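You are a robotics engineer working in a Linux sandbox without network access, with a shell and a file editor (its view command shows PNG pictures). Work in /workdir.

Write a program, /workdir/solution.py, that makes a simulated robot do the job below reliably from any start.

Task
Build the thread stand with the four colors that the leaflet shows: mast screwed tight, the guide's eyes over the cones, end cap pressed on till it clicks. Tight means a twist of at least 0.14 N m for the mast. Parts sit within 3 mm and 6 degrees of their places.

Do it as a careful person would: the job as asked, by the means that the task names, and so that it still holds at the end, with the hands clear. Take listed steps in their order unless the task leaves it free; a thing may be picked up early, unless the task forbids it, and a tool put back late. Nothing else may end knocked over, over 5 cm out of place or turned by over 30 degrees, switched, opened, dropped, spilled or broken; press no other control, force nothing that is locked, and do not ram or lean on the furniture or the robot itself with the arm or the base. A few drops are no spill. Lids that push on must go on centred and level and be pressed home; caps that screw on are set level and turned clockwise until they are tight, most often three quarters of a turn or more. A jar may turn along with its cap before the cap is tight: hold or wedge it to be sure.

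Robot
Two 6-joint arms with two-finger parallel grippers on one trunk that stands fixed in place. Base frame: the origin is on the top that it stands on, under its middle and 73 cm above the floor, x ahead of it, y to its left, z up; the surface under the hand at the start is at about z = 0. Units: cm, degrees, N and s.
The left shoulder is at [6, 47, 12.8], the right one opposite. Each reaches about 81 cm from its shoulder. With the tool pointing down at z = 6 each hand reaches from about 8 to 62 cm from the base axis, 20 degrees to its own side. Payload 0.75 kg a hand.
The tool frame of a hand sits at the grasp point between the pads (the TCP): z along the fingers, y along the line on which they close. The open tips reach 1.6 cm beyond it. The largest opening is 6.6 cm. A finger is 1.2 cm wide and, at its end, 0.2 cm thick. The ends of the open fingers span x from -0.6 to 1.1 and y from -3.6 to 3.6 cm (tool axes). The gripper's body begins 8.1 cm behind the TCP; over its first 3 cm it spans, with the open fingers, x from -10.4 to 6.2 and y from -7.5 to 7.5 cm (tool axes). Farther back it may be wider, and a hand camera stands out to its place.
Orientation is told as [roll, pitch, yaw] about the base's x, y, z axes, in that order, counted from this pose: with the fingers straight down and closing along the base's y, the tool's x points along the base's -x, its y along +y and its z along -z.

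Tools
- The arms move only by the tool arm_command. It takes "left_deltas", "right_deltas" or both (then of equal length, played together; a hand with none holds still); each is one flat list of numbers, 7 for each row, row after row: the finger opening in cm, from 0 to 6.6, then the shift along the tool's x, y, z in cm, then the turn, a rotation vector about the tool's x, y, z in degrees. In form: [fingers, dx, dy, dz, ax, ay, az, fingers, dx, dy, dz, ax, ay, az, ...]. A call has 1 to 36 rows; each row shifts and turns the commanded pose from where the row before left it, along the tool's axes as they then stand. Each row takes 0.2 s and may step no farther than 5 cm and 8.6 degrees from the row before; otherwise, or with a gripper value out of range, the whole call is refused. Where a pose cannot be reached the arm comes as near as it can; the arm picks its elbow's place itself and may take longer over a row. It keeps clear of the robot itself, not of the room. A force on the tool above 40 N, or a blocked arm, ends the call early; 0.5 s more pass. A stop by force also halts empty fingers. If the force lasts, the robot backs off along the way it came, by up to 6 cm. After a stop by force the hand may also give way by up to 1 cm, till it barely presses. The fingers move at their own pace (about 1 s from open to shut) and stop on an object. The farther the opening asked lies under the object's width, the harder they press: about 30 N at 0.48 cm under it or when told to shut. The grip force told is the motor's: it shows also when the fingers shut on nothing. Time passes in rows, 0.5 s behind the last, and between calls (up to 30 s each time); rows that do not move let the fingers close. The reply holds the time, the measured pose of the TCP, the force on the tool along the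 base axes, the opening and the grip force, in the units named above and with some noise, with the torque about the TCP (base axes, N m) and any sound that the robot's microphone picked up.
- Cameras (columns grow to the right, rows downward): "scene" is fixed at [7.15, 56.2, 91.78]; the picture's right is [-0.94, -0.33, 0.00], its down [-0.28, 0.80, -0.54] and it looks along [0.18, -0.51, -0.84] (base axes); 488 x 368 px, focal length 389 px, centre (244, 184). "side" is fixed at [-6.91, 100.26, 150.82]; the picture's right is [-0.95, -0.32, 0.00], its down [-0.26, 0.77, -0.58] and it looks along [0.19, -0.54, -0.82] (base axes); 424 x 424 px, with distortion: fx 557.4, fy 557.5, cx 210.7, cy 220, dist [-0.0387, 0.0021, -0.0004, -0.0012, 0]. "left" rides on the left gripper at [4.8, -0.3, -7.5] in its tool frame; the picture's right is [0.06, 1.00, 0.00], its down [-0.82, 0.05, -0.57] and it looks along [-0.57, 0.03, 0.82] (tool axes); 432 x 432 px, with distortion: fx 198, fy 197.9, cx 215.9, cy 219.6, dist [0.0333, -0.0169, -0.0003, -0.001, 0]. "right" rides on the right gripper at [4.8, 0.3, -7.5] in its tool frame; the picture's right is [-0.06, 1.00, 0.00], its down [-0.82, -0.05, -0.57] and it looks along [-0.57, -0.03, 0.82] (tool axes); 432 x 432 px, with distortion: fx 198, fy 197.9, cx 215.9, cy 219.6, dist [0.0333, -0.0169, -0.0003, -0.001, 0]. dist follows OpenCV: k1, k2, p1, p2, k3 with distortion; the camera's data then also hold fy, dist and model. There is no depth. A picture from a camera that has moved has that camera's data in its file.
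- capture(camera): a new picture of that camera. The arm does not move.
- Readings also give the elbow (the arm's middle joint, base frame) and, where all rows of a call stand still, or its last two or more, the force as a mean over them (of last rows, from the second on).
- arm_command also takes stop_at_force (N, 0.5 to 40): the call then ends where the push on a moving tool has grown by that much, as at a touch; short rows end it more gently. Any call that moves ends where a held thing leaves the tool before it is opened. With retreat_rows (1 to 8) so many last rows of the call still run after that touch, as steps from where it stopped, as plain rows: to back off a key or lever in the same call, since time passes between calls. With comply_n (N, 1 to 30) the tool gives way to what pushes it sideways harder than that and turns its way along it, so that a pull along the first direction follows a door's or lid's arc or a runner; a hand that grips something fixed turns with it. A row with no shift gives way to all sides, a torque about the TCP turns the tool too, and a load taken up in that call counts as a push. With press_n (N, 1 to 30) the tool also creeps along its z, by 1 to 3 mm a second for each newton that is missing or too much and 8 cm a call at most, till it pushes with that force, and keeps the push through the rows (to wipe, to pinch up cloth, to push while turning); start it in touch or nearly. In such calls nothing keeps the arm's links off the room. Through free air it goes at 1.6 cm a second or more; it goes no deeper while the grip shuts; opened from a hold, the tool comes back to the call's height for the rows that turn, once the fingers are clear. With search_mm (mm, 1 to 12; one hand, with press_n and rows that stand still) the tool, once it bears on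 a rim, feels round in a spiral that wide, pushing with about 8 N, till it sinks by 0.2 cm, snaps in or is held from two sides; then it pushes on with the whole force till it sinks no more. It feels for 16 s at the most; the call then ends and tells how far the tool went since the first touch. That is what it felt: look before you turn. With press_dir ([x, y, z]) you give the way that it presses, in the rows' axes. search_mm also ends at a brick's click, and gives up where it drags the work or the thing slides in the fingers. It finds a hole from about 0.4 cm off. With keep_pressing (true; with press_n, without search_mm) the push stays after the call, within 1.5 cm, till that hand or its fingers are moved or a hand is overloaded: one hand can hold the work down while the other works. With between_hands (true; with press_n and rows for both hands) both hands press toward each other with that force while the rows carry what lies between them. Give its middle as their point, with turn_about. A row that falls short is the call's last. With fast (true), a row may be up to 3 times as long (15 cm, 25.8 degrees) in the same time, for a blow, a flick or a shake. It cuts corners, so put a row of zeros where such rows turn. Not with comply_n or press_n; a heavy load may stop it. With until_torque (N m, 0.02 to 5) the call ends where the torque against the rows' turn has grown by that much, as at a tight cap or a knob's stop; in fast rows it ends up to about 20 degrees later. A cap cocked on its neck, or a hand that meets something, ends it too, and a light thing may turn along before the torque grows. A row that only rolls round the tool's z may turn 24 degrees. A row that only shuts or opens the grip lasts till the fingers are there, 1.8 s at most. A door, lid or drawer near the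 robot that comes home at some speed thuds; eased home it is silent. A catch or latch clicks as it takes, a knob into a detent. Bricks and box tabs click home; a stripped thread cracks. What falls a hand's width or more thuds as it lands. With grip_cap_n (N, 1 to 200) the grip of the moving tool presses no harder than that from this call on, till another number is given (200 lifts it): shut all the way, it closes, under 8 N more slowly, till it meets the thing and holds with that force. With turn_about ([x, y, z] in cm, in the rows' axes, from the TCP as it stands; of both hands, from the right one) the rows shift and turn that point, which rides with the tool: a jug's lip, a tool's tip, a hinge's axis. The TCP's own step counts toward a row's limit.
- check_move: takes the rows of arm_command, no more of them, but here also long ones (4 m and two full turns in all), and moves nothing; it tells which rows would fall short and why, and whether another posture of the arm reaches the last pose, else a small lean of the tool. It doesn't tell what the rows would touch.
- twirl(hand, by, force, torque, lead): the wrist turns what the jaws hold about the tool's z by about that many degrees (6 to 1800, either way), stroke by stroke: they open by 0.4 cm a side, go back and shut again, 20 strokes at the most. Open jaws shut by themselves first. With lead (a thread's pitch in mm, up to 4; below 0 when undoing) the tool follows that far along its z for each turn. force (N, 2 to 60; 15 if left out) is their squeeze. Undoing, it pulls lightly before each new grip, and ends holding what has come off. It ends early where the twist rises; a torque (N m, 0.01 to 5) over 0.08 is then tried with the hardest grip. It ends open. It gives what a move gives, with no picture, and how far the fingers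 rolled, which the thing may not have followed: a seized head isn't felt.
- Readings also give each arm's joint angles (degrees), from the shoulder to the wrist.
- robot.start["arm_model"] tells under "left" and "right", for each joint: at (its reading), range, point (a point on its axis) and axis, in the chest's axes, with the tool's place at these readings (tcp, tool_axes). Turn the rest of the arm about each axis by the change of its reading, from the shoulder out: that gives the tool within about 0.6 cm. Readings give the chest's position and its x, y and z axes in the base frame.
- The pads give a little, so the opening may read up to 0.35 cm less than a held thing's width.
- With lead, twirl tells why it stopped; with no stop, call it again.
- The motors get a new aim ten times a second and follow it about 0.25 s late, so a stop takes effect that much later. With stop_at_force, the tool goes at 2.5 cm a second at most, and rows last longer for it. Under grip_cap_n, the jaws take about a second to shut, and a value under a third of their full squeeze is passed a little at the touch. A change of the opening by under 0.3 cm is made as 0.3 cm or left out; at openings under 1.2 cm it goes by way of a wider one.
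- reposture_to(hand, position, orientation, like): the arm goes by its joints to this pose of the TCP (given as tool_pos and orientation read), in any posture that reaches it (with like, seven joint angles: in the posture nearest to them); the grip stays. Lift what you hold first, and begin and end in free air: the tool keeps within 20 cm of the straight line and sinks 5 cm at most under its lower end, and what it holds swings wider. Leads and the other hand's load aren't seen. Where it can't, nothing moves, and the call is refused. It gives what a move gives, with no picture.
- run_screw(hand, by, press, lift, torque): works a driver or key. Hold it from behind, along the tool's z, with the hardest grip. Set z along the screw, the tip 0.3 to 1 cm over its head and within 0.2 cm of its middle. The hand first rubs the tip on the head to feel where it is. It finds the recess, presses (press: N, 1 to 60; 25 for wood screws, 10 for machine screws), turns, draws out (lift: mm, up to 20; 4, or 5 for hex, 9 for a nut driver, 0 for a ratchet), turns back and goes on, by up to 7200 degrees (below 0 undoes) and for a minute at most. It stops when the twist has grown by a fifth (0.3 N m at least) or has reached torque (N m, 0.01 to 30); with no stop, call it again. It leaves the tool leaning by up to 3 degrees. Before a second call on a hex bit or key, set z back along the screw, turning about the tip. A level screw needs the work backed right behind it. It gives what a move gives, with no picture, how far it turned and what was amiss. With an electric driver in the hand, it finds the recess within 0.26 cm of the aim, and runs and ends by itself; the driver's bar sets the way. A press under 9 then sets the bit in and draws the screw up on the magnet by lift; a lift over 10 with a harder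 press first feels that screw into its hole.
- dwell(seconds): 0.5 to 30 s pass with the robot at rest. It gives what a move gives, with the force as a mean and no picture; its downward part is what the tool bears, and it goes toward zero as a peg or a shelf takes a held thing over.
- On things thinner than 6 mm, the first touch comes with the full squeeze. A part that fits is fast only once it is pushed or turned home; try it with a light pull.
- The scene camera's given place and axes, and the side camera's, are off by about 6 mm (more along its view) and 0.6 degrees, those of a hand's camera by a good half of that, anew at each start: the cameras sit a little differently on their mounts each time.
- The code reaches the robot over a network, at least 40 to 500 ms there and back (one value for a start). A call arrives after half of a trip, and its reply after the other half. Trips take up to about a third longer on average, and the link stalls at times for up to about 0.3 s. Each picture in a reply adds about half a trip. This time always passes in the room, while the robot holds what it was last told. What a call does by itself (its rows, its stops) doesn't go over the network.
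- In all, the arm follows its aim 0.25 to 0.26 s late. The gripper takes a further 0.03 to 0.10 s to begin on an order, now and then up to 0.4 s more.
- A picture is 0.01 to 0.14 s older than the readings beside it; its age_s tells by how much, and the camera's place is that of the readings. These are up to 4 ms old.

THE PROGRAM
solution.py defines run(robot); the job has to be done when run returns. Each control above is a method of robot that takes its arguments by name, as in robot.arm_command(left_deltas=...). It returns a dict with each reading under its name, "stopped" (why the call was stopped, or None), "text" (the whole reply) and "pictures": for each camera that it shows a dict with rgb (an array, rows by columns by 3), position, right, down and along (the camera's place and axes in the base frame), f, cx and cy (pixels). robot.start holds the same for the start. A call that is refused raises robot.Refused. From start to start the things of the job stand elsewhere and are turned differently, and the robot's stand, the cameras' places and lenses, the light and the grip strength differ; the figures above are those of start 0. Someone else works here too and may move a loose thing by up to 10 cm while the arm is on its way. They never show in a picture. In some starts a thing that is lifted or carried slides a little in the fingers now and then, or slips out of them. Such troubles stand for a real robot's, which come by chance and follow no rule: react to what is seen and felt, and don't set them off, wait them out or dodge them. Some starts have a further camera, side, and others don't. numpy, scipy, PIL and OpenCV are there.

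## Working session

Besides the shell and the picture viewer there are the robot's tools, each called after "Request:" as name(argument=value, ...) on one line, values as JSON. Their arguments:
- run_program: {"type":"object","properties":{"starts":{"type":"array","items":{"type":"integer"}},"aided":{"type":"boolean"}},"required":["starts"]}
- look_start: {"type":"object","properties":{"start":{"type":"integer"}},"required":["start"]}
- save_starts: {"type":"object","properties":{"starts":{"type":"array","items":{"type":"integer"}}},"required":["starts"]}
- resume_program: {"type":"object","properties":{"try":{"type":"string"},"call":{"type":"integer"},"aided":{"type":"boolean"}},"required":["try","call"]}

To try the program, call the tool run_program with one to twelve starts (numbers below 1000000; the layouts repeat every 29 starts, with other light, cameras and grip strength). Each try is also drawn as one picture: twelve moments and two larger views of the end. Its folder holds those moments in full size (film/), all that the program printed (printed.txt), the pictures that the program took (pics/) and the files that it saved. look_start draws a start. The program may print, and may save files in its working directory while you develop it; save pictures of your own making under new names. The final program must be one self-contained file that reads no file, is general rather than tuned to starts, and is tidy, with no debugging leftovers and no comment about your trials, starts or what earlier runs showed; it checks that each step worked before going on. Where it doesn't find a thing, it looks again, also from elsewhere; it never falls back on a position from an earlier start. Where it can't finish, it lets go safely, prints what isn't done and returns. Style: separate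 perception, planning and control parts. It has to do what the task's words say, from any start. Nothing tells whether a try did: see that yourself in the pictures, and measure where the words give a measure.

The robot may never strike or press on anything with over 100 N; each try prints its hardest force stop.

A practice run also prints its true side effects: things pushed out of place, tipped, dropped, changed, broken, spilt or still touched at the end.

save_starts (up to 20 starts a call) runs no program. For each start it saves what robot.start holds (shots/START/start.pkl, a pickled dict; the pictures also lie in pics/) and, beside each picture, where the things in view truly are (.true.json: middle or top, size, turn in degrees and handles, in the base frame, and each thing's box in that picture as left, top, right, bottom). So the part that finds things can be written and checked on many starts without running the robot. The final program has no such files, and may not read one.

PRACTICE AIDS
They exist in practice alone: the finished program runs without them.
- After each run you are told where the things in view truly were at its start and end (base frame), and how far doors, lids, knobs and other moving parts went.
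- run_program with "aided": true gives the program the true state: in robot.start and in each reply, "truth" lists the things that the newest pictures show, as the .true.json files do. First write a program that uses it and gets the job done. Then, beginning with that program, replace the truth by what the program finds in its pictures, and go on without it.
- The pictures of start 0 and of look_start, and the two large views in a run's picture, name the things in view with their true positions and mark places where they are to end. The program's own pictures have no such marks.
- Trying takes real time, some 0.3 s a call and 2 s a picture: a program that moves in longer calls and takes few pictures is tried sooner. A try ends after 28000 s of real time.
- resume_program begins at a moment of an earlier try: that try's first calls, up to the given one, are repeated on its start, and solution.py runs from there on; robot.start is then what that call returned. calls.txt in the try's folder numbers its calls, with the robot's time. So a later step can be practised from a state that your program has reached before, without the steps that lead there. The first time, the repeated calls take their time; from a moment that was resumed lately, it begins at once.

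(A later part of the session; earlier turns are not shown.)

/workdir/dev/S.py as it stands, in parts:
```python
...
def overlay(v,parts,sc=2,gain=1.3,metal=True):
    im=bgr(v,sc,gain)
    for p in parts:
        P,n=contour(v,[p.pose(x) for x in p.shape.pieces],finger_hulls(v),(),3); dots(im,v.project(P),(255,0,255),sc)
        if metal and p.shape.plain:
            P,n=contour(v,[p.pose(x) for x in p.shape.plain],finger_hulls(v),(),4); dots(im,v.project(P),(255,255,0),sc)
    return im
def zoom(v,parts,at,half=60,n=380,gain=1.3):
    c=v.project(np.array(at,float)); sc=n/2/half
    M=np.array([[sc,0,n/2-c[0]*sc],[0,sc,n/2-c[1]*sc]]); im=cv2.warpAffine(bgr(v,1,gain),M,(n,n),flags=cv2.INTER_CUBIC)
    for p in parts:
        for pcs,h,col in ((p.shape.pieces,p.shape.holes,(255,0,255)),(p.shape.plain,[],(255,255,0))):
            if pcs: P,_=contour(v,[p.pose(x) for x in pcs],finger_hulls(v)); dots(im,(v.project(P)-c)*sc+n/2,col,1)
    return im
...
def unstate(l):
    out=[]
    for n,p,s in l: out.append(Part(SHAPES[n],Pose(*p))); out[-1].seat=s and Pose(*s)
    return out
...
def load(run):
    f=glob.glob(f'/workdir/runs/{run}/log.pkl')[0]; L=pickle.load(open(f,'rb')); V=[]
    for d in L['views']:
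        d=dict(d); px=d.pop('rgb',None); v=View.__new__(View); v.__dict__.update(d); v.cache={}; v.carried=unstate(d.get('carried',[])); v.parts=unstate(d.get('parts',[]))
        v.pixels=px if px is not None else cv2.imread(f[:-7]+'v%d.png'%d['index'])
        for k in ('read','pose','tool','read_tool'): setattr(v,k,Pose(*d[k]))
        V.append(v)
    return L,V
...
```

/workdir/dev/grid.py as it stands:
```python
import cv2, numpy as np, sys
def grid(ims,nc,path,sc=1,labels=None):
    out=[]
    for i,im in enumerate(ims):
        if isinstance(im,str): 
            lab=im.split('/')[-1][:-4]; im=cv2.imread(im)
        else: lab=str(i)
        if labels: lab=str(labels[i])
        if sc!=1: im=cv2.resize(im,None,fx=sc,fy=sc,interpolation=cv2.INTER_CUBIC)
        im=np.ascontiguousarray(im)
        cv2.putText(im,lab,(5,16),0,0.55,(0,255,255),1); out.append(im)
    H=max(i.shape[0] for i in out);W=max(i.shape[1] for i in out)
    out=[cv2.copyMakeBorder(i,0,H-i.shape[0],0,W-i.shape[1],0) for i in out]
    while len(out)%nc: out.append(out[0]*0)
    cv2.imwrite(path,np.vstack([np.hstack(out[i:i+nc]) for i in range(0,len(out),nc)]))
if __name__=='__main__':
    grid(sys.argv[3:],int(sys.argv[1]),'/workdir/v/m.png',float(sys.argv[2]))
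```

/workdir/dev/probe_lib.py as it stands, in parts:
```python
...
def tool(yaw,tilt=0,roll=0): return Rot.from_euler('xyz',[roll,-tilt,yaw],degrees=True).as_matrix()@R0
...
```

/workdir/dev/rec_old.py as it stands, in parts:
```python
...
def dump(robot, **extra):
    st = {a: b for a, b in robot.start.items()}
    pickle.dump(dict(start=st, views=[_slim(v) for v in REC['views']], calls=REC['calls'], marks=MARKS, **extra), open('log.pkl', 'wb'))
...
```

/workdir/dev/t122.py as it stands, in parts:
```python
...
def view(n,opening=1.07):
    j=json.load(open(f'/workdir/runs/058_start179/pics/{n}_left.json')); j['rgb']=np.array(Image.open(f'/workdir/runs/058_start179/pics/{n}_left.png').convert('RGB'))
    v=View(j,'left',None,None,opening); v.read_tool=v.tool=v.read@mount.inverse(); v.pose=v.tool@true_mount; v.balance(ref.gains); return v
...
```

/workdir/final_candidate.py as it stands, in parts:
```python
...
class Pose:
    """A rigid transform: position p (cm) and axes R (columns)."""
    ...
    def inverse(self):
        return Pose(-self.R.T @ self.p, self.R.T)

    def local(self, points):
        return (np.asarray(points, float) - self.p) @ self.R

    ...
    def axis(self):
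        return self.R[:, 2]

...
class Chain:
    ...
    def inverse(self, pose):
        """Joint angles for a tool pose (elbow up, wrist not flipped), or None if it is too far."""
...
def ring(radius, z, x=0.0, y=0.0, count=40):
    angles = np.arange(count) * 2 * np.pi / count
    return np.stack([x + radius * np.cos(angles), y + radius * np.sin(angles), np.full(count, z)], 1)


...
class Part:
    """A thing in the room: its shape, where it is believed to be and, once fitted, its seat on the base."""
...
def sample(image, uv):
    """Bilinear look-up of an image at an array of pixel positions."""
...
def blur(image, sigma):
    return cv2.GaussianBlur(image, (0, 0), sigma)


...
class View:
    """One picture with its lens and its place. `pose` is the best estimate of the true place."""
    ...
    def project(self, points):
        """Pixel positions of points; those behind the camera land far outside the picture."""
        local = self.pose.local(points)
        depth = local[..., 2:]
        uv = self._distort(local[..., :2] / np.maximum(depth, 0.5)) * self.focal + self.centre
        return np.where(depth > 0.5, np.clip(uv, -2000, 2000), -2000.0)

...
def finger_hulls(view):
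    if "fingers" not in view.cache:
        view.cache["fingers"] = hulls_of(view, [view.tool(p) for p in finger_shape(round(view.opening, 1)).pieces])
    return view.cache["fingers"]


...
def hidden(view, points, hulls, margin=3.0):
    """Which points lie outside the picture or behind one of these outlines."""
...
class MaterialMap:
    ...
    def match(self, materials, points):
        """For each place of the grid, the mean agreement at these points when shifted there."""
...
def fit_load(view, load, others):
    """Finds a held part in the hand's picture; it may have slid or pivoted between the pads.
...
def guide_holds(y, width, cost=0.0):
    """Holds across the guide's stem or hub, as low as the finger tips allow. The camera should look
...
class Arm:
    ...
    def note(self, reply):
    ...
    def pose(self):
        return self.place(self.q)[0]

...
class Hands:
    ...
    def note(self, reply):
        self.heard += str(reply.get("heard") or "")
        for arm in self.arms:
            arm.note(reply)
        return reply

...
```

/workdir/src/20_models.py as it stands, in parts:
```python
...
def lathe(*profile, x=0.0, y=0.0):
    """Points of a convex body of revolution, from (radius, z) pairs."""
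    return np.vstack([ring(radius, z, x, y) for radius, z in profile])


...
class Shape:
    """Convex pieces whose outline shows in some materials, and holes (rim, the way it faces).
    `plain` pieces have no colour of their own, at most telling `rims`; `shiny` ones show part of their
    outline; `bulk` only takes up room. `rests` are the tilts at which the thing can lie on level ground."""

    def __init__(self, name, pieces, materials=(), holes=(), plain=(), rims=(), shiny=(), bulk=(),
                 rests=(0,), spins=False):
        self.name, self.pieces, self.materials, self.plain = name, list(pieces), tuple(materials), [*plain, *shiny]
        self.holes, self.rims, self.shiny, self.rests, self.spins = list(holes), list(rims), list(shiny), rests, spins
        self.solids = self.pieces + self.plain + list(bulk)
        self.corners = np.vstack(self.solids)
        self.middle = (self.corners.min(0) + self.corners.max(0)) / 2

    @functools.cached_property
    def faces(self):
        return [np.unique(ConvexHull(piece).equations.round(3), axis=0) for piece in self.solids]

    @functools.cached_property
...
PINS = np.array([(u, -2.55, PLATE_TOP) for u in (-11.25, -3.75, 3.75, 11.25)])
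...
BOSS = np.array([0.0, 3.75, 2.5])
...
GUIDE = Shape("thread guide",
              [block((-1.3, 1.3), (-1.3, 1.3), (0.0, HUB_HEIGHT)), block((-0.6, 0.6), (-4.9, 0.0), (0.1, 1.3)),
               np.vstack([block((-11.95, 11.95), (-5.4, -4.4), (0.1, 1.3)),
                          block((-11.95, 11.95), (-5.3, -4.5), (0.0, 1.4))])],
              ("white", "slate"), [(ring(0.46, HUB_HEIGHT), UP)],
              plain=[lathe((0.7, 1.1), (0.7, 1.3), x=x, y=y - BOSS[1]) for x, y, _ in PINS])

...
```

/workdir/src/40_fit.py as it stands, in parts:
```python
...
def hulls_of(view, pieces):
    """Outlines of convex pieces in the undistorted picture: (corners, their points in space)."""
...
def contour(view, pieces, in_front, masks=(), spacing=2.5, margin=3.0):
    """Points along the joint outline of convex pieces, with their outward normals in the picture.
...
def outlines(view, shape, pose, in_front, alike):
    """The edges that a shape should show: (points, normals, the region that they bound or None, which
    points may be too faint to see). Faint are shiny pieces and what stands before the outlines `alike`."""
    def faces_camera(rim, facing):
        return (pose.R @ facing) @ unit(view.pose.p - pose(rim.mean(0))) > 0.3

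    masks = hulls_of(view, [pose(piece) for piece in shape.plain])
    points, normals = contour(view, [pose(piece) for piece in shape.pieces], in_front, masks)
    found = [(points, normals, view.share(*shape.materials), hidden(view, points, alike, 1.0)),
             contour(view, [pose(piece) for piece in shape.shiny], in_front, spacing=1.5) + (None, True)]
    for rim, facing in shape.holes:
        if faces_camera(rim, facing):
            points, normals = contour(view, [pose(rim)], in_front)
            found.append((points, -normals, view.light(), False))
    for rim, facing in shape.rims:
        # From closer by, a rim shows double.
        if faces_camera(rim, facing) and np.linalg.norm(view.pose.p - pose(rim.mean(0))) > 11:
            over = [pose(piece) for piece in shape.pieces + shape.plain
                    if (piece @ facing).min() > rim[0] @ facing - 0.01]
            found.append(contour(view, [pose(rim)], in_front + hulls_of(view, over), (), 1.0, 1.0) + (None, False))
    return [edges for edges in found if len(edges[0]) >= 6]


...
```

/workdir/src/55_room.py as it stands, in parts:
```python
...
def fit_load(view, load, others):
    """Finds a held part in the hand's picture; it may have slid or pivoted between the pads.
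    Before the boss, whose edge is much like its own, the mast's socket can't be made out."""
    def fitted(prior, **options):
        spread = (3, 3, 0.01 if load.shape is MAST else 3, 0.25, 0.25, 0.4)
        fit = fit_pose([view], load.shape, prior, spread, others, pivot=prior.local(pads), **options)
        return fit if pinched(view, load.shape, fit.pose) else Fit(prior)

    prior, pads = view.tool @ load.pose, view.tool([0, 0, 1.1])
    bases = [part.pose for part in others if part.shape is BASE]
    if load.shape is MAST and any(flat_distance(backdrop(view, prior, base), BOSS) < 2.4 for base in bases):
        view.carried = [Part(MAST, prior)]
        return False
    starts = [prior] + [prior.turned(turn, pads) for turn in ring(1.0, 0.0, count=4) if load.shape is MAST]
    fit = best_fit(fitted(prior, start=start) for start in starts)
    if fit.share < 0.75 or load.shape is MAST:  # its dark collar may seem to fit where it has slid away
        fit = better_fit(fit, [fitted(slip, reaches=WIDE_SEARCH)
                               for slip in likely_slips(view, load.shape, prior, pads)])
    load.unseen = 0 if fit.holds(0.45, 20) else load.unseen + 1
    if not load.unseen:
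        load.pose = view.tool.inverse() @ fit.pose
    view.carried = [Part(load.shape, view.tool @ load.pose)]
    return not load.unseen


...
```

View /workdir/v/m.png

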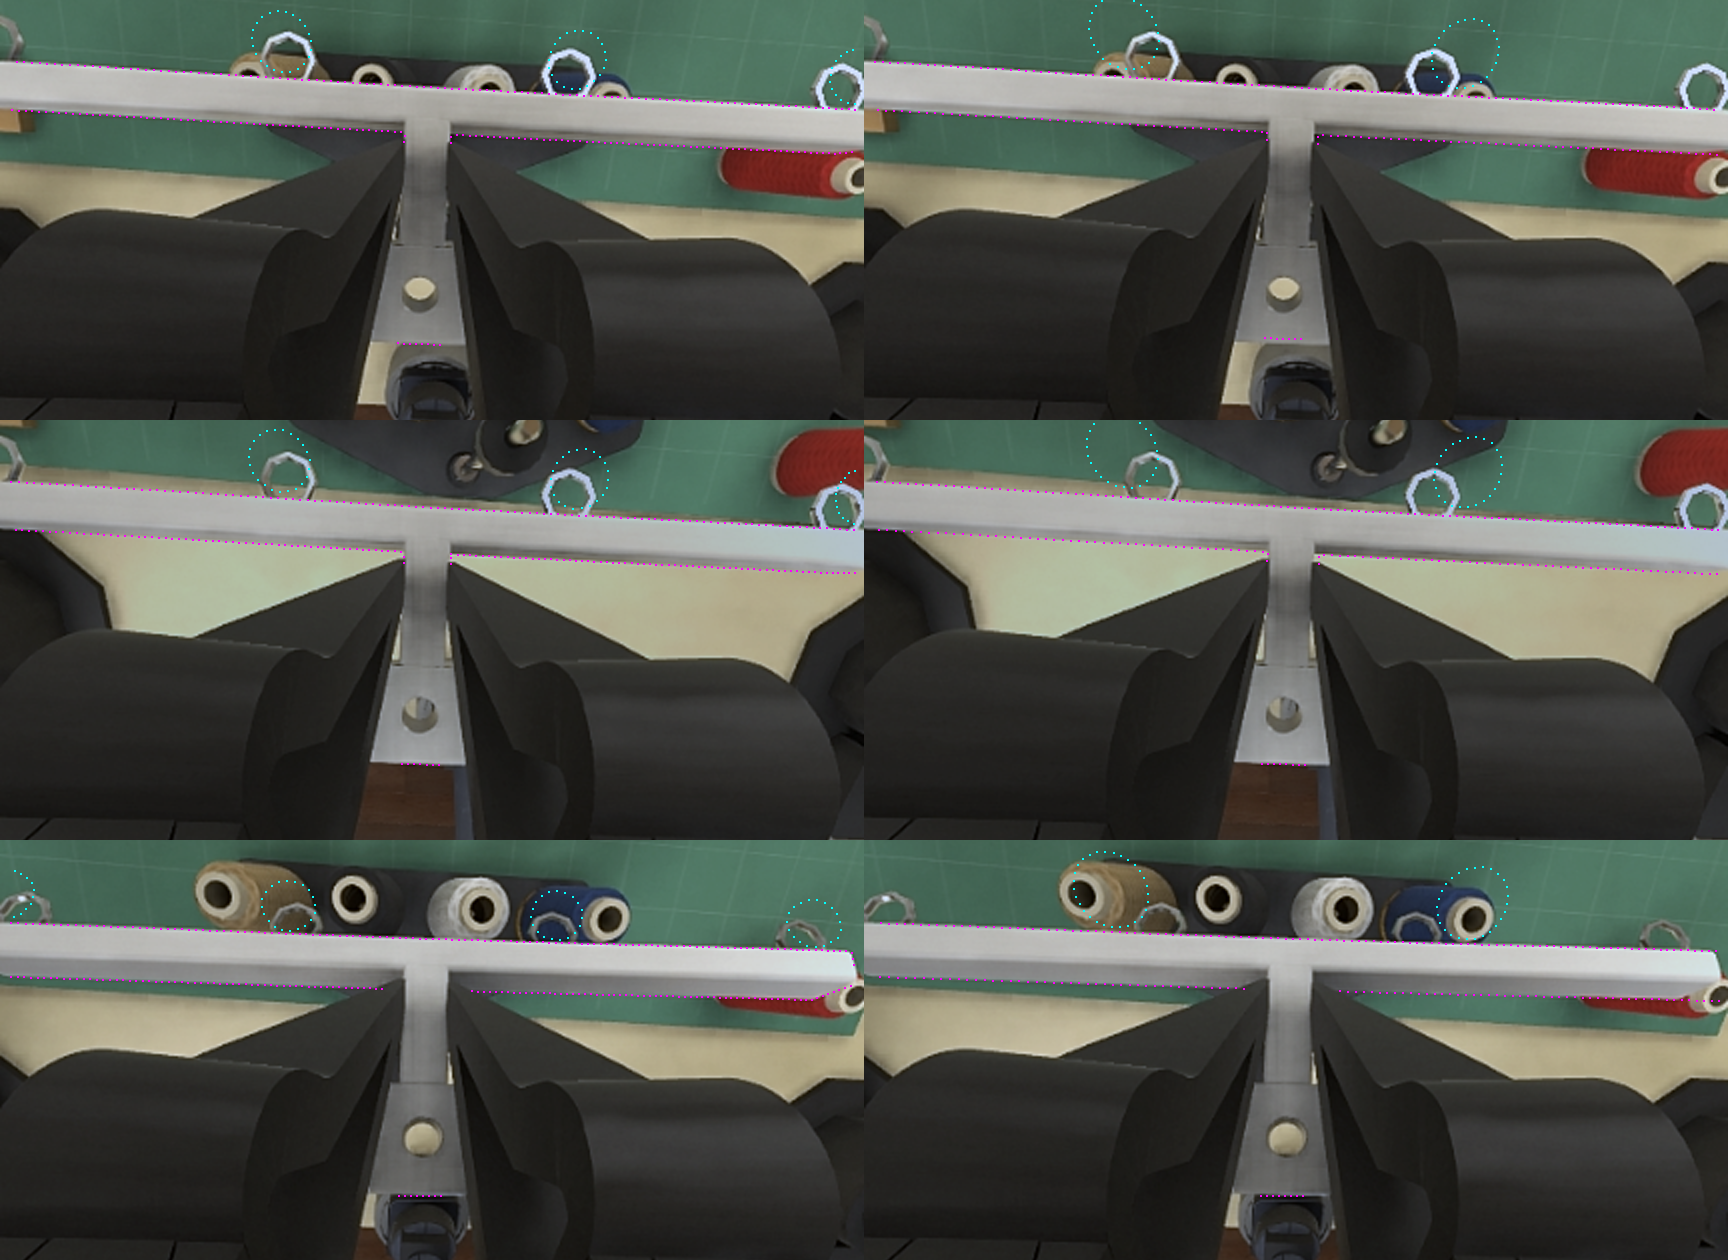

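```bash
cd /workdir/dev; cat > t124.py <<'EOF'
import glob,re,numpy as np
np.set_printoptions(suppress=True,linewidth=200,precision=2)
allr=[]
for f in sorted(glob.glob('/workdir/runs/0[345]*/note.txt')):
    if int(f.split('/')[3][:3])<38: continue
    t=open(f).read()
    if 'STEP 9' not in t: continue
    t=t.split('STEP 9')[1].split('STEP 10')[0]
    for pick in t.split('PICK')[1:]:
        rows=[]
        for l in pick.split('\n'):
            m=re.match(r' load v\d+ slid \[(.*?)\] turned \[(.*?)\] ([\d.]+)/(\d+) ?(\w*) ?(\w*)',l)
            if m: rows.append((np.array(m[1].split(),float),np.array(m[2].split(),float),float(m[3]),int(m[4]),m[5]))
            elif l.startswith('FEEL'): rows.append(l[:10])
        L=[r for r in rows if not isinstance(r,str)]
        if not L: continue
        s=np.cumsum([r[0] for r in L],0); a=np.cumsum([r[1] for r in L],0)
        ms,ma,sh=np.linalg.norm(s,axis=1).max(),np.linalg.norm(a,axis=1).max(),min(r[2] for r in L)
        allr.append((ms,ma,sh))
        if ms>.3 or ma>4 or sh<.8:
            print(f.split('/')[3],pick.split('\n')[0][:32],' | '.join(r if isinstance(r,str) else '%.2f %.1f %.2f%s'%(np.linalg.norm(r[0]),np.linalg.norm(r[1]),r[2],'W' if r[4]=='WIDE' else '') for r in rows)[:330], 'PUT' if 'PUTDOWN' in pick else '', 'TROUBLE' if 'TROUBLE' in pick else '')
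a=np.array(allr); print(len(a)); print(np.percentile(a,[0,5,25,50,75,90,95,100],axis=0))
EOF
python3 t124.py
```

```text
038_start101  thread guide right lean 20 p[ 3 0.11 0.8 0.85 | 0.05 0.3 0.66W | FEEL True  | 0.05 0.3 0.62W | 0.04 0.2 0.63W  
038_start104  thread guide left lean 0 p[39.0 0.10 0.3 0.95 | 0.07 0.5 0.74W | 0.02 0.4 0.80W | FEEL True  | 0.03 0.5 0.72W | 0.01 0.3 0.62W  
038_start105  thread guide left lean 30 p[43. 0.30 4.4 0.76 | 0.03 2.0 0.84 | 0.04 1.8 0.95 | FEEL True  | 0.08 3.7 0.95 | 0.08 1.1 0.95 | 0.03 0.6 0.94 | 0.02 0.8 0.91 | 0.05 0.6 0.91 | FEEL True  | 0.05 0.3 0.93 | 0.08 1.2 0.96  
038_start111  thread guide right lean 40 p[ 3 0.14 0.2 0.95 | 0.21 5.0 0.82 | 0.05 1.2 0.79 | 0.21 2.3 0.98 PUT 
038_start111  thread guide right lean 40 p[ 3 0.07 0.2 0.97 | 0.15 3.2 0.79 | 0.08 0.7 0.98 | FEEL True  | 0.04 0.3 0.96 | 0.03 0.4 0.99  
038_start112  thread guide right lean 20 p[ 4 0.11 0.5 0.97 | 0.12 1.9 0.98 | 0.12 2.3 0.91 | FEEL True  | 0.07 0.6 0.92 | 0.12 2.1 0.99  
039_start116  thread guide left lean 10 p[45. 0.09 1.1 0.98 | 0.28 6.4 0.94 | 0.05 0.3 0.88 | 0.05 0.3 0.94 | 0.02 0.3 0.89 | FEEL False | 0.06 1.1 0.94 | 0.02 0.1 0.91 | FEEL True  | 0.07 0.0 0.92 | 0.06 0.1 0.92  
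039_start117  thread guide right lean 0 p[45. 0.11 0.4 0.96 | 0.22 5.9 0.96 PUT 
039_start117  thread guide left lean 10 p[36. 0.10 0.7 0.97 | 0.16 0.6 0.73W | 0.03 0.1 0.75 | FEEL True  | 0.03 0.6 0.72W | 0.09 0.8 0.71W  
039_start120  thread guide left lean 40 p[35. 0.06 0.9 0.84 | 0.10 1.1 0.97 | 0.04 0.3 0.91 | FEEL True  | 0.06 3.3 0.96 | 0.10 1.7 0.86  
039_start122  thread guide left lean 10 p[46. 0.18 1.1 0.98 | 0.30 0.6 0.74W | 0.12 0.1 0.70W | FEEL True  | 0.04 0.2 0.82 | 0.04 0.1 0.86  
040_start119  thread guide right lean 30 p[ 3 0.02 0.4 0.97 | 0.13 4.4 0.80 | 0.06 0.4 0.82 | FEEL True  | 0.06 1.1 0.85 | 0.06 1.4 0.85  
040_start130  thread guide left lean 20 p[36. 0.03 0.9 0.96 | 0.01 0.3 0.88 | FEEL True  | 0.02 0.2 0.83 | 0.02 0.1 0.76  
040_start132  thread guide left lean 30 p[43. 0.13 3.4 0.80 | 0.07 0.6 0.87 | 0.08 0.5 0.84 | FEEL False | 0.06 3.8 0.83 | 0.05 0.5 0.81 | FEEL True  | 0.02 0.3 0.85 | 0.04 0.9 0.80  
040_start136  thread guide left lean 30 p[43. 0.06 3.2 0.88 | 0.03 2.1 0.98 | 0.06 0.3 0.97 | FEEL True  | 0.04 0.3 0.99 | 0.06 0.5 0.99  
043_start127  thread guide left lean 10 p[34. 0.11 0.7 0.80 | 0.09 0.3 0.76 | 0.05 0.1 0.80 | FEEL True  | 0.04 0.5 0.81 | 0.02 0.2 0.77  
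043_start133  thread guide left lean 10 p[44. 0.12 0.6 0.84 | 0.13 0.3 0.67W | 0.07 0.4 0.67W | FEEL True  | 0.08 0.1 0.66W | 0.09 0.1 0.64W  
043_start134  thread guide left lean 30 p[34. 0.07 0.5 0.93 | 0.12 1.0 0.75W | 0.05 0.3 0.74W | FEEL True  | 0.02 0.3 0.74W | 0.05 0.1 0.70W  
043_start140  thread guide right lean 40 p[ 3 0.10 0.2 0.98 | 0.13 0.2 0.75 | 0.06 0.5 0.93 | FEEL True  | 0.04 0.4 0.94 | 0.03 0.6 0.97  
048_start145  thread guide left lean 0 p[13.8 0.18 1.2 0.91 | 0.04 0.3 0.83 | 0.02 0.1 0.81 | FEEL True  | 0.03 0.4 0.83 | 0.03 0.1 0.76  
048_start146  thread guide left lean 10 p[36. 0.11 1.3 0.95 | 0.02 0.3 0.74W | 0.02 0.1 0.75W | FEEL True  | 0.07 0.0 0.73W | 0.06 0.1 0.72W  
048_start150  thread guide left lean 20 p[37. 0.11 0.9 0.95 | 0.17 3.2 0.91 | 0.08 1.5 0.93 | FEEL True  | 0.09 1.7 0.97 | 0.04 0.6 0.96  
048_start151  thread guide left lean 10 p[46. 0.11 1.2 0.99 | 0.06 0.3 0.76W | 0.06 0.2 0.72W | FEEL True  | 0.06 0.3 0.79 | 0.02 0.1 0.87  
048_start152  thread guide left lean 30 p[29. 0.09 0.5 0.72W | 0.08 0.6 0.70W | 0.01 0.4 0.69W | FEEL True  | 0.06 0.3 0.73W | 0.04 0.2 0.71W  
048_start156  thread guide left lean 10 p[34. 0.12 0.8 0.93 | 0.13 4.3 0.82 | 0.02 0.1 0.77 | FEEL True  | 0.06 0.4 0.77 | 0.02 0.5 0.74W  
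050_start164  thread guide left lean 10 p[33. 0.06 0.6 0.76 | 0.12 3.7 0.86 PUT 
050_start169  thread guide right lean 40 p[ 3 0.12 0.4 0.97 | 0.45 1.3 0.88 | 0.35 1.5 0.98 | FEEL True  | 0.04 0.7 0.90 | 0.04 0.3 0.96  
053_start1  thread guide left lean 10 p[36. 0.10 0.5 0.95 | 0.06 0.5 0.76 | 0.09 0.1 0.77 | FEEL True  | 0.09 0.2 0.74W | 0.02 0.4 0.72W  
053_start11  thread guide left lean 10 p[34. 0.15 0.8 0.86 | 0.20 3.7 0.74W | 0.03 0.6 0.72W | FEEL True  | 0.03 0.3 0.72W | 0.07 0.3 0.69W  
053_start25  thread guide right lean 20 p[ 4 0.12 0.4 0.77 | 0.02 0.7 0.80 | 0.07 0.7 0.78 | FEEL False | 0.06 0.5 0.82 | 0.04 0.2 0.81 | FEEL False | 0.12 1.3 0.79 | 0.13 1.1 0.80 | FEEL False | 0.20 2.6 0.81 | 0.18 2.3 0.81 | FEEL True  | 0.02 0.3 0.83 | 0.07 0.4 0.80  
059_start170  thread guide right lean 0 p[45. 0.07 1.4 0.93 | 1.17 25.0 0.85W PUT 
140
[[ 0.04  0.1   0.62]
 [ 0.08  0.47  0.71]
 [ 0.11  0.88  0.85]
 [ 0.14  1.21  0.9 ]
 [ 0.18  1.7   0.94]
 [ 0.22  3.2   0.96]
 [ 0.29  5.4   0.98]
 [ 1.18 26.41  1.  ]]
```

```bash
cd /workdir/dev; cat > t125.py <<'EOF'
from S import *
import re
# collect views of the guide (held and resting) with the believed pose
out=[]
for f in sorted(glob.glob('/workdir/runs/0*/note.txt')):
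    run=f.split('/')[3]
    if int(run[:3])<38 or not glob.glob(f[:-8]+'log.pkl'): continue
    t=open(f).read()
    if 'STEP 9' not in t: continue
    t=t.split('STEP 9')[1].split('STEP 10')[0]
    L=pickle.load(open(f[:-8]+'log.pkl','rb'))
    def mk(i):
        d=dict(L['views'][i]); d.pop('rgb',None); d['file']=f[:-8]+'v%d.png'%d['index']; return d
    for pick in t.split('PICK')[1:]:
        first=re.search(r' refit thread guide v(\d+)',pick)
        held=[int(x) for x in re.findall(r' load v(\d+)',pick)]
        if not first or not held: continue
        i=int(first[1]); rest=[x for x in L['fits'] if x[0]=='thread guide' and x[1][0]==i][0][3]
        out.append(dict(run=run,head=pick.split('\n')[0],rest=(mk(i),rest),held=[mk(j) for j in held]))
pickle.dump(out,open('guides.pkl','wb')); print(len(out))
EOF
OMP_NUM_THREADS=1 python3 t125.py; cat > G.py <<'EOF'
from S import *
PICKS=pickle.load(open('/workdir/dev/guides.pkl','rb'))
def mkview(d):
    v=View.__new__(View); v.__dict__.update(d); v.cache={}; v.carried=unstate(d.get('carried',[])); v.parts=unstate(d.get('parts',[]))
    v.pixels=cv2.imread(d['file'])
    for k in ('read','pose','tool','read_tool'): setattr(v,k,Pose(*d[k]))
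    return v
EOF
cat > t126.py <<'EOF'
from G import *
ims=[]
for p in PICKS[3::14][:10]:
    row=[]
    v=mkview(p['rest'][0]); g=Part(GUIDE,Pose(*p['rest'][1]))
    for x in (-3.75,3.75): row.append(zoom(v,[g],g.pose([x,-6.3,1.2]),22,170,1.0))
    v=mkview(p['held'][0]); g=v.carried[0]
    for x in (-3.75,3.75): row.append(zoom(v,[g],g.pose([x,-6.3,1.2]),36,170,1.0))
    v=mkview(p['held'][-1]); g=v.carried[0]
    for x in (-3.75,3.75): row.append(zoom(v,[g],g.pose([x,-6.3,1.2]),36,170,1.0))
    ims.append(np.vstack(row)); print(p['run'],p['head'][:34])
cv2.imwrite('/workdir/v/m.png',np.hstack(ims))
EOF
OMP_NUM_THREADS=1 python3 t126.py
```

```text
140
038_start102  thread guide left lean 0 p[45.67 
038_start112  thread guide right lean 0 p[45.66
039_start119  thread guide right lean 0 p[46.56
040_start124  thread guide left lean 10 p[43.61
043_start131  thread guide left lean 0 p[45.71 
043_start142  thread guide left lean 0 p[45.15 
048_start150  thread guide left lean 10 p[46.25
050_start158  thread guide left lean 10 p[37.59
050_start169  thread guide right lean 40 p[ 34.
053_start25  thread guide right lean 20 p[ 43.
```

View /workdir/v/m.png

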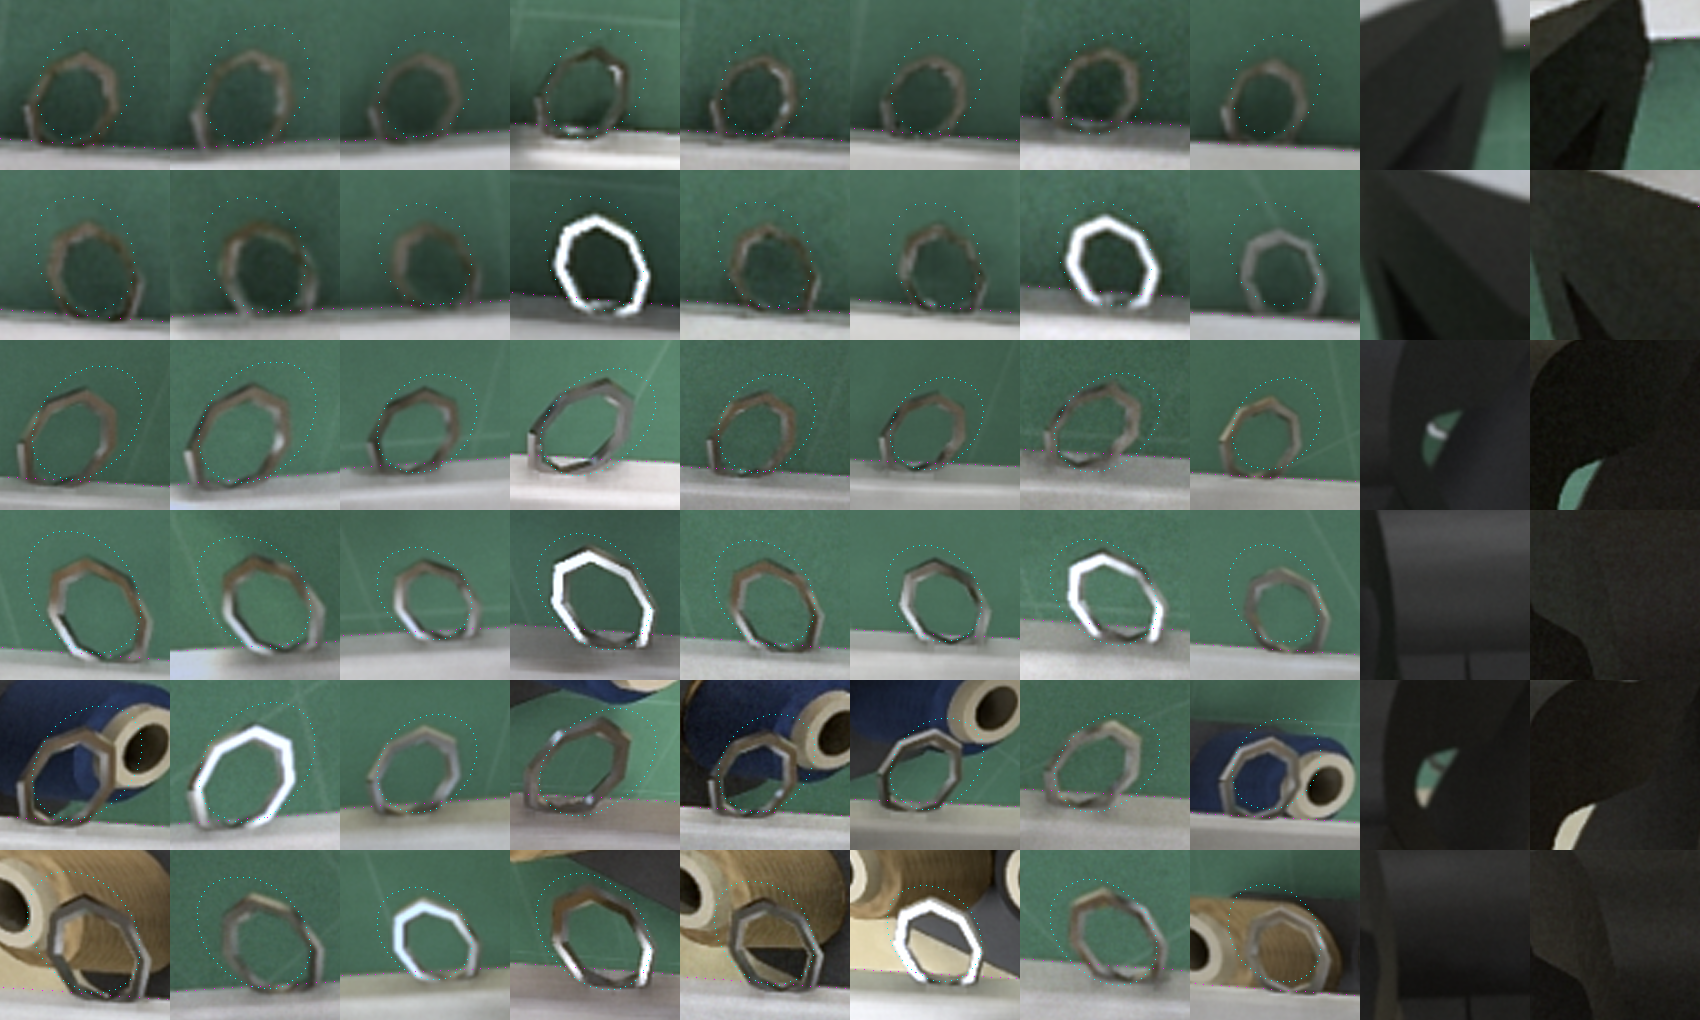

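```bash
cd /workdir/dev; cat > t127.py <<'EOF'
from G import *
from scipy.optimize import minimize
data=[]
for p in PICKS[::3]:
    v=mkview(p['rest'][0]); pose=Pose(*p['rest'][1])
    data.append((v,pose,blur(v.colour,0.6)))
def score(x,dr=0.0):
    y,z,r=x; tot=[]
    for v,pose,im in data:
        for ex in (-11.25,-3.75,3.75,11.25):
            c=pose(ring(r,z,ex,y,32)); keep=~hidden(v,c,finger_hulls(v))&(ring(r,z,ex,y,32)[:,1]<y+.25)
            if keep.sum()<10: continue
            col=sample(im,v.project(c[keep])); tot.append(np.mean(np.clip((col[:,0]+2)/(col[:,1]+2),0.6,1.05)))
    return -np.mean(tot)
for x0 in ([-6.3,.7,.6],[-6.1,.5,.6],[-6.3,1.0,.55]):
    r=minimize(score,x0,method='Nelder-Mead',options=dict(xatol=.005,fatol=1e-4,initial_simplex=np.array([x0]+list(x0+np.eye(3)*.1)))); print(r.x,r.fun)
for rr in np.arange(.35,.85,.04): print('%.2f %.3f'%(rr,score([r.x[0],r.x[1],rr])),end=' | ')
EOF
OMP_NUM_THREADS=1 python3 t127.py
```

```text
[-5.98  0.76  0.61] -0.954904317855835
[-5.98  0.76  0.61] -0.9549023509025574
[-5.98  0.76  0.61] -0.9548926949501038
0.35 -0.753 | 0.39 -0.776 | 0.43 -0.811 | 0.47 -0.853 | 0.51 -0.899 | 0.55 -0.934 | 0.59 -0.953 | 0.63 -0.952 | 0.67 -0.932 | 0.71 -0.894 | 0.75 -0.846 | 0.79 -0.801 | 0.83 -0.768 | 
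```

```bash
cd /workdir; rm -rf src_old_058; cp -r src src_old_058; python3 - <<'EOF'
import re
def sub(f,a,b):
    s=open(f).read(); assert s.count(a)==1,(f,a,s.count(a)); open(f,'w').write(s.replace(a,b))
sub('src/20_models.py','''    `plain` pieces have no colour of their own, at most telling `rims`; `shiny` ones show part of their
    outline; `bulk` only takes up room. `rests` are the tilts at which the thing can lie on level ground."""

    def __init__(self, name, pieces, materials=(), holes=(), plain=(), rims=(), shiny=(), bulk=(),
                 rests=(0,), spins=False):
        self.name, self.pieces, self.materials, self.plain = name, list(pieces), tuple(materials), [*plain, *shiny]
        self.holes, self.rims, self.shiny, self.rests, self.spins = list(holes), list(rims), list(shiny), rests, spins
''','''    `plain` pieces have no colour of their own, at most telling `rims` or, from close by, `wires`; `shiny`
    ones show part of their outline; `bulk` only takes up room. `rests` are the tilts at which the thing
    can lie on level ground."""

    def __init__(self, name, pieces, materials=(), holes=(), plain=(), rims=(), wires=(), shiny=(), bulk=(),
                 rests=(0,), spins=False):
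        self.name, self.pieces, self.materials, self.plain = name, list(pieces), tuple(materials), [*plain, *shiny]
        self.holes, self.rims, self.wires, self.shiny = list(holes), list(rims), list(wires), list(shiny)
        self.rests, self.spins = rests, spins
''')
sub('src/20_models.py','''              plain=[lathe((0.7, 1.1), (0.7, 1.3), x=x, y=y - BOSS[1]) for x, y, _ in PINS])''',
'''              plain=[lathe((0.7, 0.6), (0.7, 0.85), x=x, y=-6.0) for x in PINS[:, 0]],
              wires=[ring(radius, 0.74, x, -6.0) for x in PINS[:, 0] for radius in (0.5, 0.7)])''')
sub('src/40_fit.py','''    return [edges for edges in found if len(edges[0]) >= 6]''','''    for wire in shape.wires:
        if np.linalg.norm(view.pose.p - pose(wire.mean(0))) < 14.5:
            body = hulls_of(view, [pose(piece) for piece in shape.pieces])
            found.append(contour(view, [pose(wire)], in_front + body, spacing=2.0) + (None, True))
    return [edges for edges in found if len(edges[0]) >= 6]''')
EOF
cd dev; cat > t128.py <<'EOF'
from G import *
import sys
part=int(sys.argv[1]); res=[]
def pitch(pose): return np.degrees(np.arctan2(pose.axis[0],-pose.axis[2]))
for p in PICKS[part::2]:
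    V=[mkview(d) for d in p['held']]
    old=[v.tool.inverse()@v.carried[0].pose for v in V]
    load=Part(GUIDE,old[0]); new=[]; t=time.time()
    for v in V:
        ok=fit_load(v,load,v.parts); new.append(load.pose)
    po,pn=np.array([pitch(x) for x in old]),np.array([pitch(x) for x in new])
    zo,zn=[np.array([x.local([0,0,1.1])[2] for x in l]) for l in (old,new)]
    res.append((p['run'],p['head'][14:28],po,pn,zo,zn,(time.time()-t)/len(V),[float(np.linalg.norm(a.p-b.p)) for a,b in zip(old,new)]))
pickle.dump(res,open(f'/tmp/g{part}.pkl','wb'))
EOF
cat > t129.py <<'EOF'
import pickle,numpy as np,re
np.set_printoptions(suppress=True,linewidth=220,precision=1)
R=pickle.load(open('/tmp/g0.pkl','rb'))+pickle.load(open('/tmp/g1.pkl','rb'))
for name,i in (('old',2),('new',3)): print(name,'pitch range',np.percentile([np.ptp(r[i]) for r in R],[25,50,75,90,95,100]))
np.set_printoptions(precision=2)
for name,i in (('old',4),('new',5)): print(name,'z range',np.percentile([np.ptp(r[i]) for r in R],[25,50,75,90,95,100]),'z',np.percentile([r[i][-1] for r in R],[0,5,50,95,100]))
print('time',np.mean([r[6] for r in R]),'hub moved',np.percentile(np.concatenate([r[7] for r in R]),[50,90,99,100]))
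for r in sorted(R):
    if np.ptp(r[3])>3.5 or np.abs(r[2]-r[3]).max()>4: print(r[0],r[1],r[2].round(0),r[3].round(0),r[5].round(1))
EOF
(OMP_NUM_THREADS=1 python3 t128.py 0 & OMP_NUM_THREADS=1 python3 t128.py 1; wait); python3 t129.py
```

```text
old pitch range [ 0.1  0.3  0.8  3.1  5.  25. ]
new pitch range [ 0.3  1.1  4.9 31.9 85.9 93.5]
old z range [0.04 0.06 0.11 0.17 0.2  1.19] z [0.48 0.62 0.82 1.12 1.87]
new z range [0.04 0.12 0.21 1.29 1.65 2.42] z [-1.37 -0.84  0.78  1.27  2.07]
time 1.2387734085236644 hub moved [0.06 5.04 6.31 7.01]Traceback (most recent call last):
  File "/workdir/dev/t129.py", line 8, in <module>
    for r in sorted(R):
             ~~~~~~^^^
ValueError: operands could not be broadcast together with shapes (4,) (5,) 
```

```bash
cd /workdir/dev; sed -i 's/        ok=fit_load(v,load,v.parts)/        v.carried=[]; ok=fit_load(v,load,v.parts)/' t128.py; sed -i 's/for r in sorted(R):/for r in sorted(R,key=lambda r:r[0]):/' t129.py; (OMP_NUM_THREADS=1 python3 t128.py 0 & OMP_NUM_THREADS=1 python3 t128.py 1; wait); python3 t129.py
```

```text
old pitch range [ 0.1  0.3  0.8  3.1  5.  25. ]
new pitch range [0.2 0.5 1.7 3.6 4.8 9.8]
old z range [0.04 0.06 0.11 0.17 0.2  1.19] z [0.48 0.62 0.82 1.12 1.87]
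new z range [0.04 0.07 0.13 0.2  0.22 0.44] z [0.34 0.49 0.76 1.12 1.33]
time 0.21138944295589962 hub moved [0.   0.12 0.43 0.68]
038_start105 left lean 30 p [30. 28. 27. 24. 24. 24. 23. 23. 24. 22.] [30. 28. 27. 24. 24. 24. 23. 23. 24. 22.] [1.  1.  1.  1.1 1.1 1.1 1.1 1.1 1.1 1.1]
038_start111 right lean 40  [41. 38. 37. 37. 37.] [41. 38. 37. 37. 37.] [1.2 1.3 1.3 1.3 1.3]
038_start111 right lean 40  [41. 36. 35. 33.] [41. 36. 35. 33.] [0.9 1.  1.  1.2]
038_start112 right lean 20  [21. 19. 17. 17. 15.] [21. 19. 17. 17. 15.] [0.9 1.  1.  1.  1.1]
039_start116 left lean 10 p [-9. -3. -3. -3. -3. -2. -2. -2. -2.] [-10.  -3.  -3.  -3.  -3.  -2.  -2.  -2.   0.] [0.7 0.9 1.  0.9 0.9 0.9 0.9 0.9 0.7]
039_start117 right lean 0 p [ 0. -5.] [ 0. -5.] [0.8 1. ]
039_start120 left lean 40 p [41. 41. 41. 38. 37.] [41. 41. 41. 38. 37.] [0.9 0.9 0.9 0.9 1. ]
040_start119 right lean 30  [31. 27. 27. 26. 26.] [31. 27. 27. 26. 26.] [0.9 1.  0.9 1.  0.9]
040_start129 left lean 10 p [11. 10. 11. 11. 13.] [11. 10. 11. 10. 14.] [0.7 0.7 0.7 0.7 0.5]
040_start132 left lean 30 p [30. 30. 31. 27. 27. 27. 26.] [30. 31. 31. 27. 27. 27. 26.] [1.  1.  1.1 1.1 1.1 1.1 1.1]
048_start150 left lean 20 p [21. 24. 23. 24. 25.] [21. 22. 23. 24. 24.] [0.8 0.8 1.  1.  1. ]
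048_start151 left lean 10 p [-9. -9. -9. -9. -9.] [ -9. -10. -10. -10.  -6.] [0.7 0.6 0.6 0.7 0.5]
048_start156 left lean 10 p [ -9. -14. -14. -14. -14.] [ -9. -14. -14. -14. -14.] [0.7 0.9 0.9 0.9 0.9]
050_start164 left lean 10 p [11.  8.] [11.  8.] [0.8 0.9]
053_start11 left lean 10 p [ -9. -13. -13. -13. -13.] [ -9. -13. -13. -13. -13.] [0.7 0.9 0.9 0.9 0.9]
059_start170 right lean 0 p [ 2. 27.] [2. 1.] [0.6 0.6]
```

```bash
cd /workdir/dev; cat > t130.py <<'EOF'
from G import *
import collections
C=collections.defaultdict(list)
for p in PICKS:
    v=mkview(p['held'][0]); g=v.carried[0]; v.carried=[]
    rel=v.tool.inverse()@g.pose
    key=(int(round(np.degrees(np.arctan2(rel.axis[0],-rel.axis[2]))/10)*10), 'hubside' if g.pose.local(v.pose.p)[1]>g.pose.local(v.tool([0,0,-7.5]))[1] else 'barside', 'hub' if v.opening>2 else 'stem')
    d=[np.linalg.norm(v.pose.p-g.pose(w.mean(0))) for w in GUIDE.wires[::2]]
    body=hulls_of(v,[g.pose(x) for x in GUIDE.pieces])
    n=[len(contour(v,[g.pose(w)],finger_hulls(v)+body,spacing=2.0)[0]) for w in GUIDE.wires[1::2]]
    C[key].append(d+n)
for k in sorted(C): print(k,len(C[k]),np.mean(C[k],0).round(1))
EOF
OMP_NUM_THREADS=1 python3 t130.py
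```

```text
(-20, 'barside', 'stem') 2 [13.7  8.6  8.5 13.6  0.  35.  36.5  0. ]
(-20, 'hubside', 'stem') 2 [16.7 12.9 13.  16.8  0.   0.   0.   0. ]
(-10, 'barside', 'hub') 16 [13.8  8.6  8.4 13.4  0.  61.8 40.1  0. ]
(-10, 'barside', 'stem') 20 [14.1  9.2  9.  13.8  0.  35.8 37.1  0. ]
(-10, 'hubside', 'stem') 14 [16.4 12.6 12.8 16.8  0.3  0.   0.   0.1]
(0, 'barside', 'stem') 20 [14.3  9.5  9.4 14.1  0.  38.6 39.2  0. ]
(0, 'hubside', 'stem') 15 [16.4 12.4 12.3 16.2  0.   0.   0.   0. ]
(10, 'barside', 'stem') 5 [14.8 10.2 10.1 14.6  0.  37.8 39.   0. ]
(10, 'hubside', 'stem') 4 [15.9 12.1 12.3 16.4  0.   0.   0.   0. ]
(20, 'barside', 'stem') 4 [15.  10.4 10.3 14.7  0.  35.5 36.2  0. ]
(20, 'hubside', 'stem') 8 [15.7 11.4 11.2 15.3  0.   0.   0.   0. ]
(30, 'hubside', 'hub') 2 [16.5 12.5 12.2 16.   0.   0.   0.   0. ]
(30, 'hubside', 'stem') 21 [15.3 11.1 11.2 15.5  0.   0.   0.   0. ]
(40, 'hubside', 'stem') 7 [15.  10.7 10.8 15.2  0.   0.   0.   0. ]
```

```bash
cd /workdir; python3 - <<'EOF'
def sub(f,a,b):
    s=open(f).read(); assert s.count(a)==1,(f,a,s.count(a)); open(f,'w').write(s.replace(a,b))
sub('src/55_room.py','''    if fit.share < 0.75 or load.shape is MAST:  # its dark collar may seem to fit where it has slid away''','''    if fit.share < 0.75 or load.shape in (MAST, GUIDE):  # a dark collar or a long bar may fit where it is not''')
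EOF
cd dev; cat > t131.py <<'EOF'
from t122 import *
def pitch(pose): return np.degrees(np.arctan2(pose.axis[0],-pose.axis[2]))
v=view(411); h=[h for h in guide_holds(-2.9,1.2) if abs(h.lean-20)<1 and v.pose.local((v.tool@h.pose.inverse())([0,-4.9,0]))[1]<v.pose.local((v.tool@h.pose.inverse()).p)[1]]
h=[x for x in h if pitch(x.pose.inverse())>0][0]
load=Part(GUIDE,h.pose.inverse()); ims=[]
for n in (411,414,416,418,420,429,432,434,436,438):
    v=view(n); t=time.time(); ok=fit_load(v,load,[]); print(n,ok,'pitch %.1f'%pitch(load.pose),load.pose.local([0,0,1.1]),'tilt %.1f'%(v.tool@load.pose).tilt,'%.1fs'%(time.time()-t))
    g=v.carried; v.carried=[]; ims.append(overlay(v,g,1,1.0)[100:330])
cv2.imwrite('/workdir/v/m.png',cv2.resize(np.vstack([np.hstack(ims[i:i+3]) for i in (0,3,6)]),None,fx=1.3,fy=1.3))
EOF
OMP_NUM_THREADS=1 python3 t131.py;  (OMP_NUM_THREADS=1 python3 t128.py 0 & OMP_NUM_THREADS=1 python3 t128.py 1; wait); python3 t129.py
```

```text
411 True pitch 20.3 [-0.04 -3.05  0.92] tilt 1.0 3.1s
414 True pitch 30.1 [-0.02 -2.95  1.68] tilt 11.1 3.1s
416 True pitch 29.8 [-0.02 -2.94  1.74] tilt 10.8 3.0s
418 True pitch 30.0 [-0.03 -2.95  1.67] tilt 16.2 3.1s
420 True pitch 29.6 [-0.03 -2.95  1.72] tilt 15.7 3.1s
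429 True pitch 38.5 [-0.02 -2.88  1.77] tilt 24.1 3.0s
432 True pitch 46.6 [ 0.01 -2.86  1.72] tilt 31.1 3.1s
434 True pitch 45.6 [-0.04 -2.79  1.79] tilt 29.8 2.9s
436 True pitch 64.7 [-0.01 -2.66  1.76] tilt 49.4 3.0s
438 True pitch 64.5 [-0.02 -2.67  1.74] tilt 49.3 3.0s
Still running in the background as job /tmp/bash_jobs.1000/62ad95a0f40e (pid 23979).
```

```bash
sleep 400; cat /tmp/bash_jobs.1000/62ad95a0f40e/stdout | tail -32
```

```text
411 True pitch 20.3 [-0.04 -3.05  0.92] tilt 1.0 3.1s
414 True pitch 30.1 [-0.02 -2.95  1.68] tilt 11.1 3.1s
416 True pitch 29.8 [-0.02 -2.94  1.74] tilt 10.8 3.0s
418 True pitch 30.0 [-0.03 -2.95  1.67] tilt 16.2 3.1s
420 True pitch 29.6 [-0.03 -2.95  1.72] tilt 15.7 3.1s
429 True pitch 38.5 [-0.02 -2.88  1.77] tilt 24.1 3.0s
432 True pitch 46.6 [ 0.01 -2.86  1.72] tilt 31.1 3.1s
434 True pitch 45.6 [-0.04 -2.79  1.79] tilt 29.8 2.9s
436 True pitch 64.7 [-0.01 -2.66  1.76] tilt 49.4 3.0s
438 True pitch 64.5 [-0.02 -2.67  1.74] tilt 49.3 3.0s
old pitch range [ 0.1  0.3  0.8  3.1  5.  25. ]
new pitch range [0.2 0.5 1.7 3.6 4.8 9.8]
old z range [0.04 0.06 0.11 0.17 0.2  1.19] z [0.48 0.62 0.82 1.12 1.87]
new z range [0.04 0.07 0.14 0.2  0.26 0.44] z [0.34 0.49 0.76 1.12 1.33]
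time 3.0332973617789576 hub moved [0.   0.12 0.44 0.68]
038_start105 left lean 30 p [30. 28. 27. 24. 24. 24. 23. 23. 24. 22.] [30. 28. 27. 24. 24. 24. 23. 23. 24. 22.] [1.  1.  1.  1.1 1.1 1.1 1.1 1.1 1.1 1.1]
038_start111 right lean 40  [41. 38. 37. 37. 37.] [41. 38. 37. 37. 37.] [1.2 1.3 1.3 1.3 1.3]
038_start111 right lean 40  [41. 36. 35. 33.] [41. 36. 35. 33.] [0.9 1.  1.  1.2]
038_start112 right lean 20  [21. 19. 17. 17. 15.] [21. 19. 17. 17. 15.] [0.9 1.  1.  1.  1.1]
039_start116 left lean 10 p [-9. -3. -3. -3. -3. -2. -2. -2. -2.] [-10.  -3.  -3.  -3.  -3.  -2.  -2.  -2.   0.] [0.7 0.9 1.  0.9 0.9 0.9 0.9 0.9 0.7]
039_start117 right lean 0 p [ 0. -5.] [ 0. -5.] [0.8 1. ]
039_start120 left lean 40 p [41. 41. 41. 38. 37.] [41. 41. 41. 38. 37.] [0.9 0.9 0.9 0.9 1. ]
040_start119 right lean 30  [31. 27. 27. 26. 26.] [31. 27. 27. 26. 26.] [0.9 1.  0.9 1.  0.9]
040_start129 left lean 10 p [11. 10. 11. 11. 13.] [11. 10. 11. 10. 14.] [0.7 0.7 0.7 0.7 0.5]
040_start132 left lean 30 p [30. 30. 31. 27. 27. 27. 26.] [30. 31. 31. 27. 27. 27. 26.] [1.  1.  1.1 1.1 1.1 1.1 1.1]
048_start150 left lean 20 p [21. 24. 23. 24. 25.] [21. 24. 23. 24. 24.] [0.8 1.  1.  1.  1. ]
048_start151 left lean 10 p [-9. -9. -9. -9. -9.] [ -9. -10. -10. -10.  -6.] [0.7 0.6 0.6 0.7 0.5]
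048_start156 left lean 10 p [ -9. -14. -14. -14. -14.] [ -9. -14. -14. -14. -14.] [0.7 0.9 0.9 0.9 0.9]
050_start164 left lean 10 p [11.  8.] [11.  8.] [0.8 0.9]
053_start11 left lean 10 p [ -9. -13. -13. -13. -13.] [ -9. -13. -13. -13. -13.] [0.7 0.9 0.9 0.9 0.9]
059_start170 right lean 0 p [ 2. 27.] [2. 1.] [0.6 0.6]
059_start179 left lean 10 p [-9. -9.] [-9. -5.] [0.8 0.5]
```

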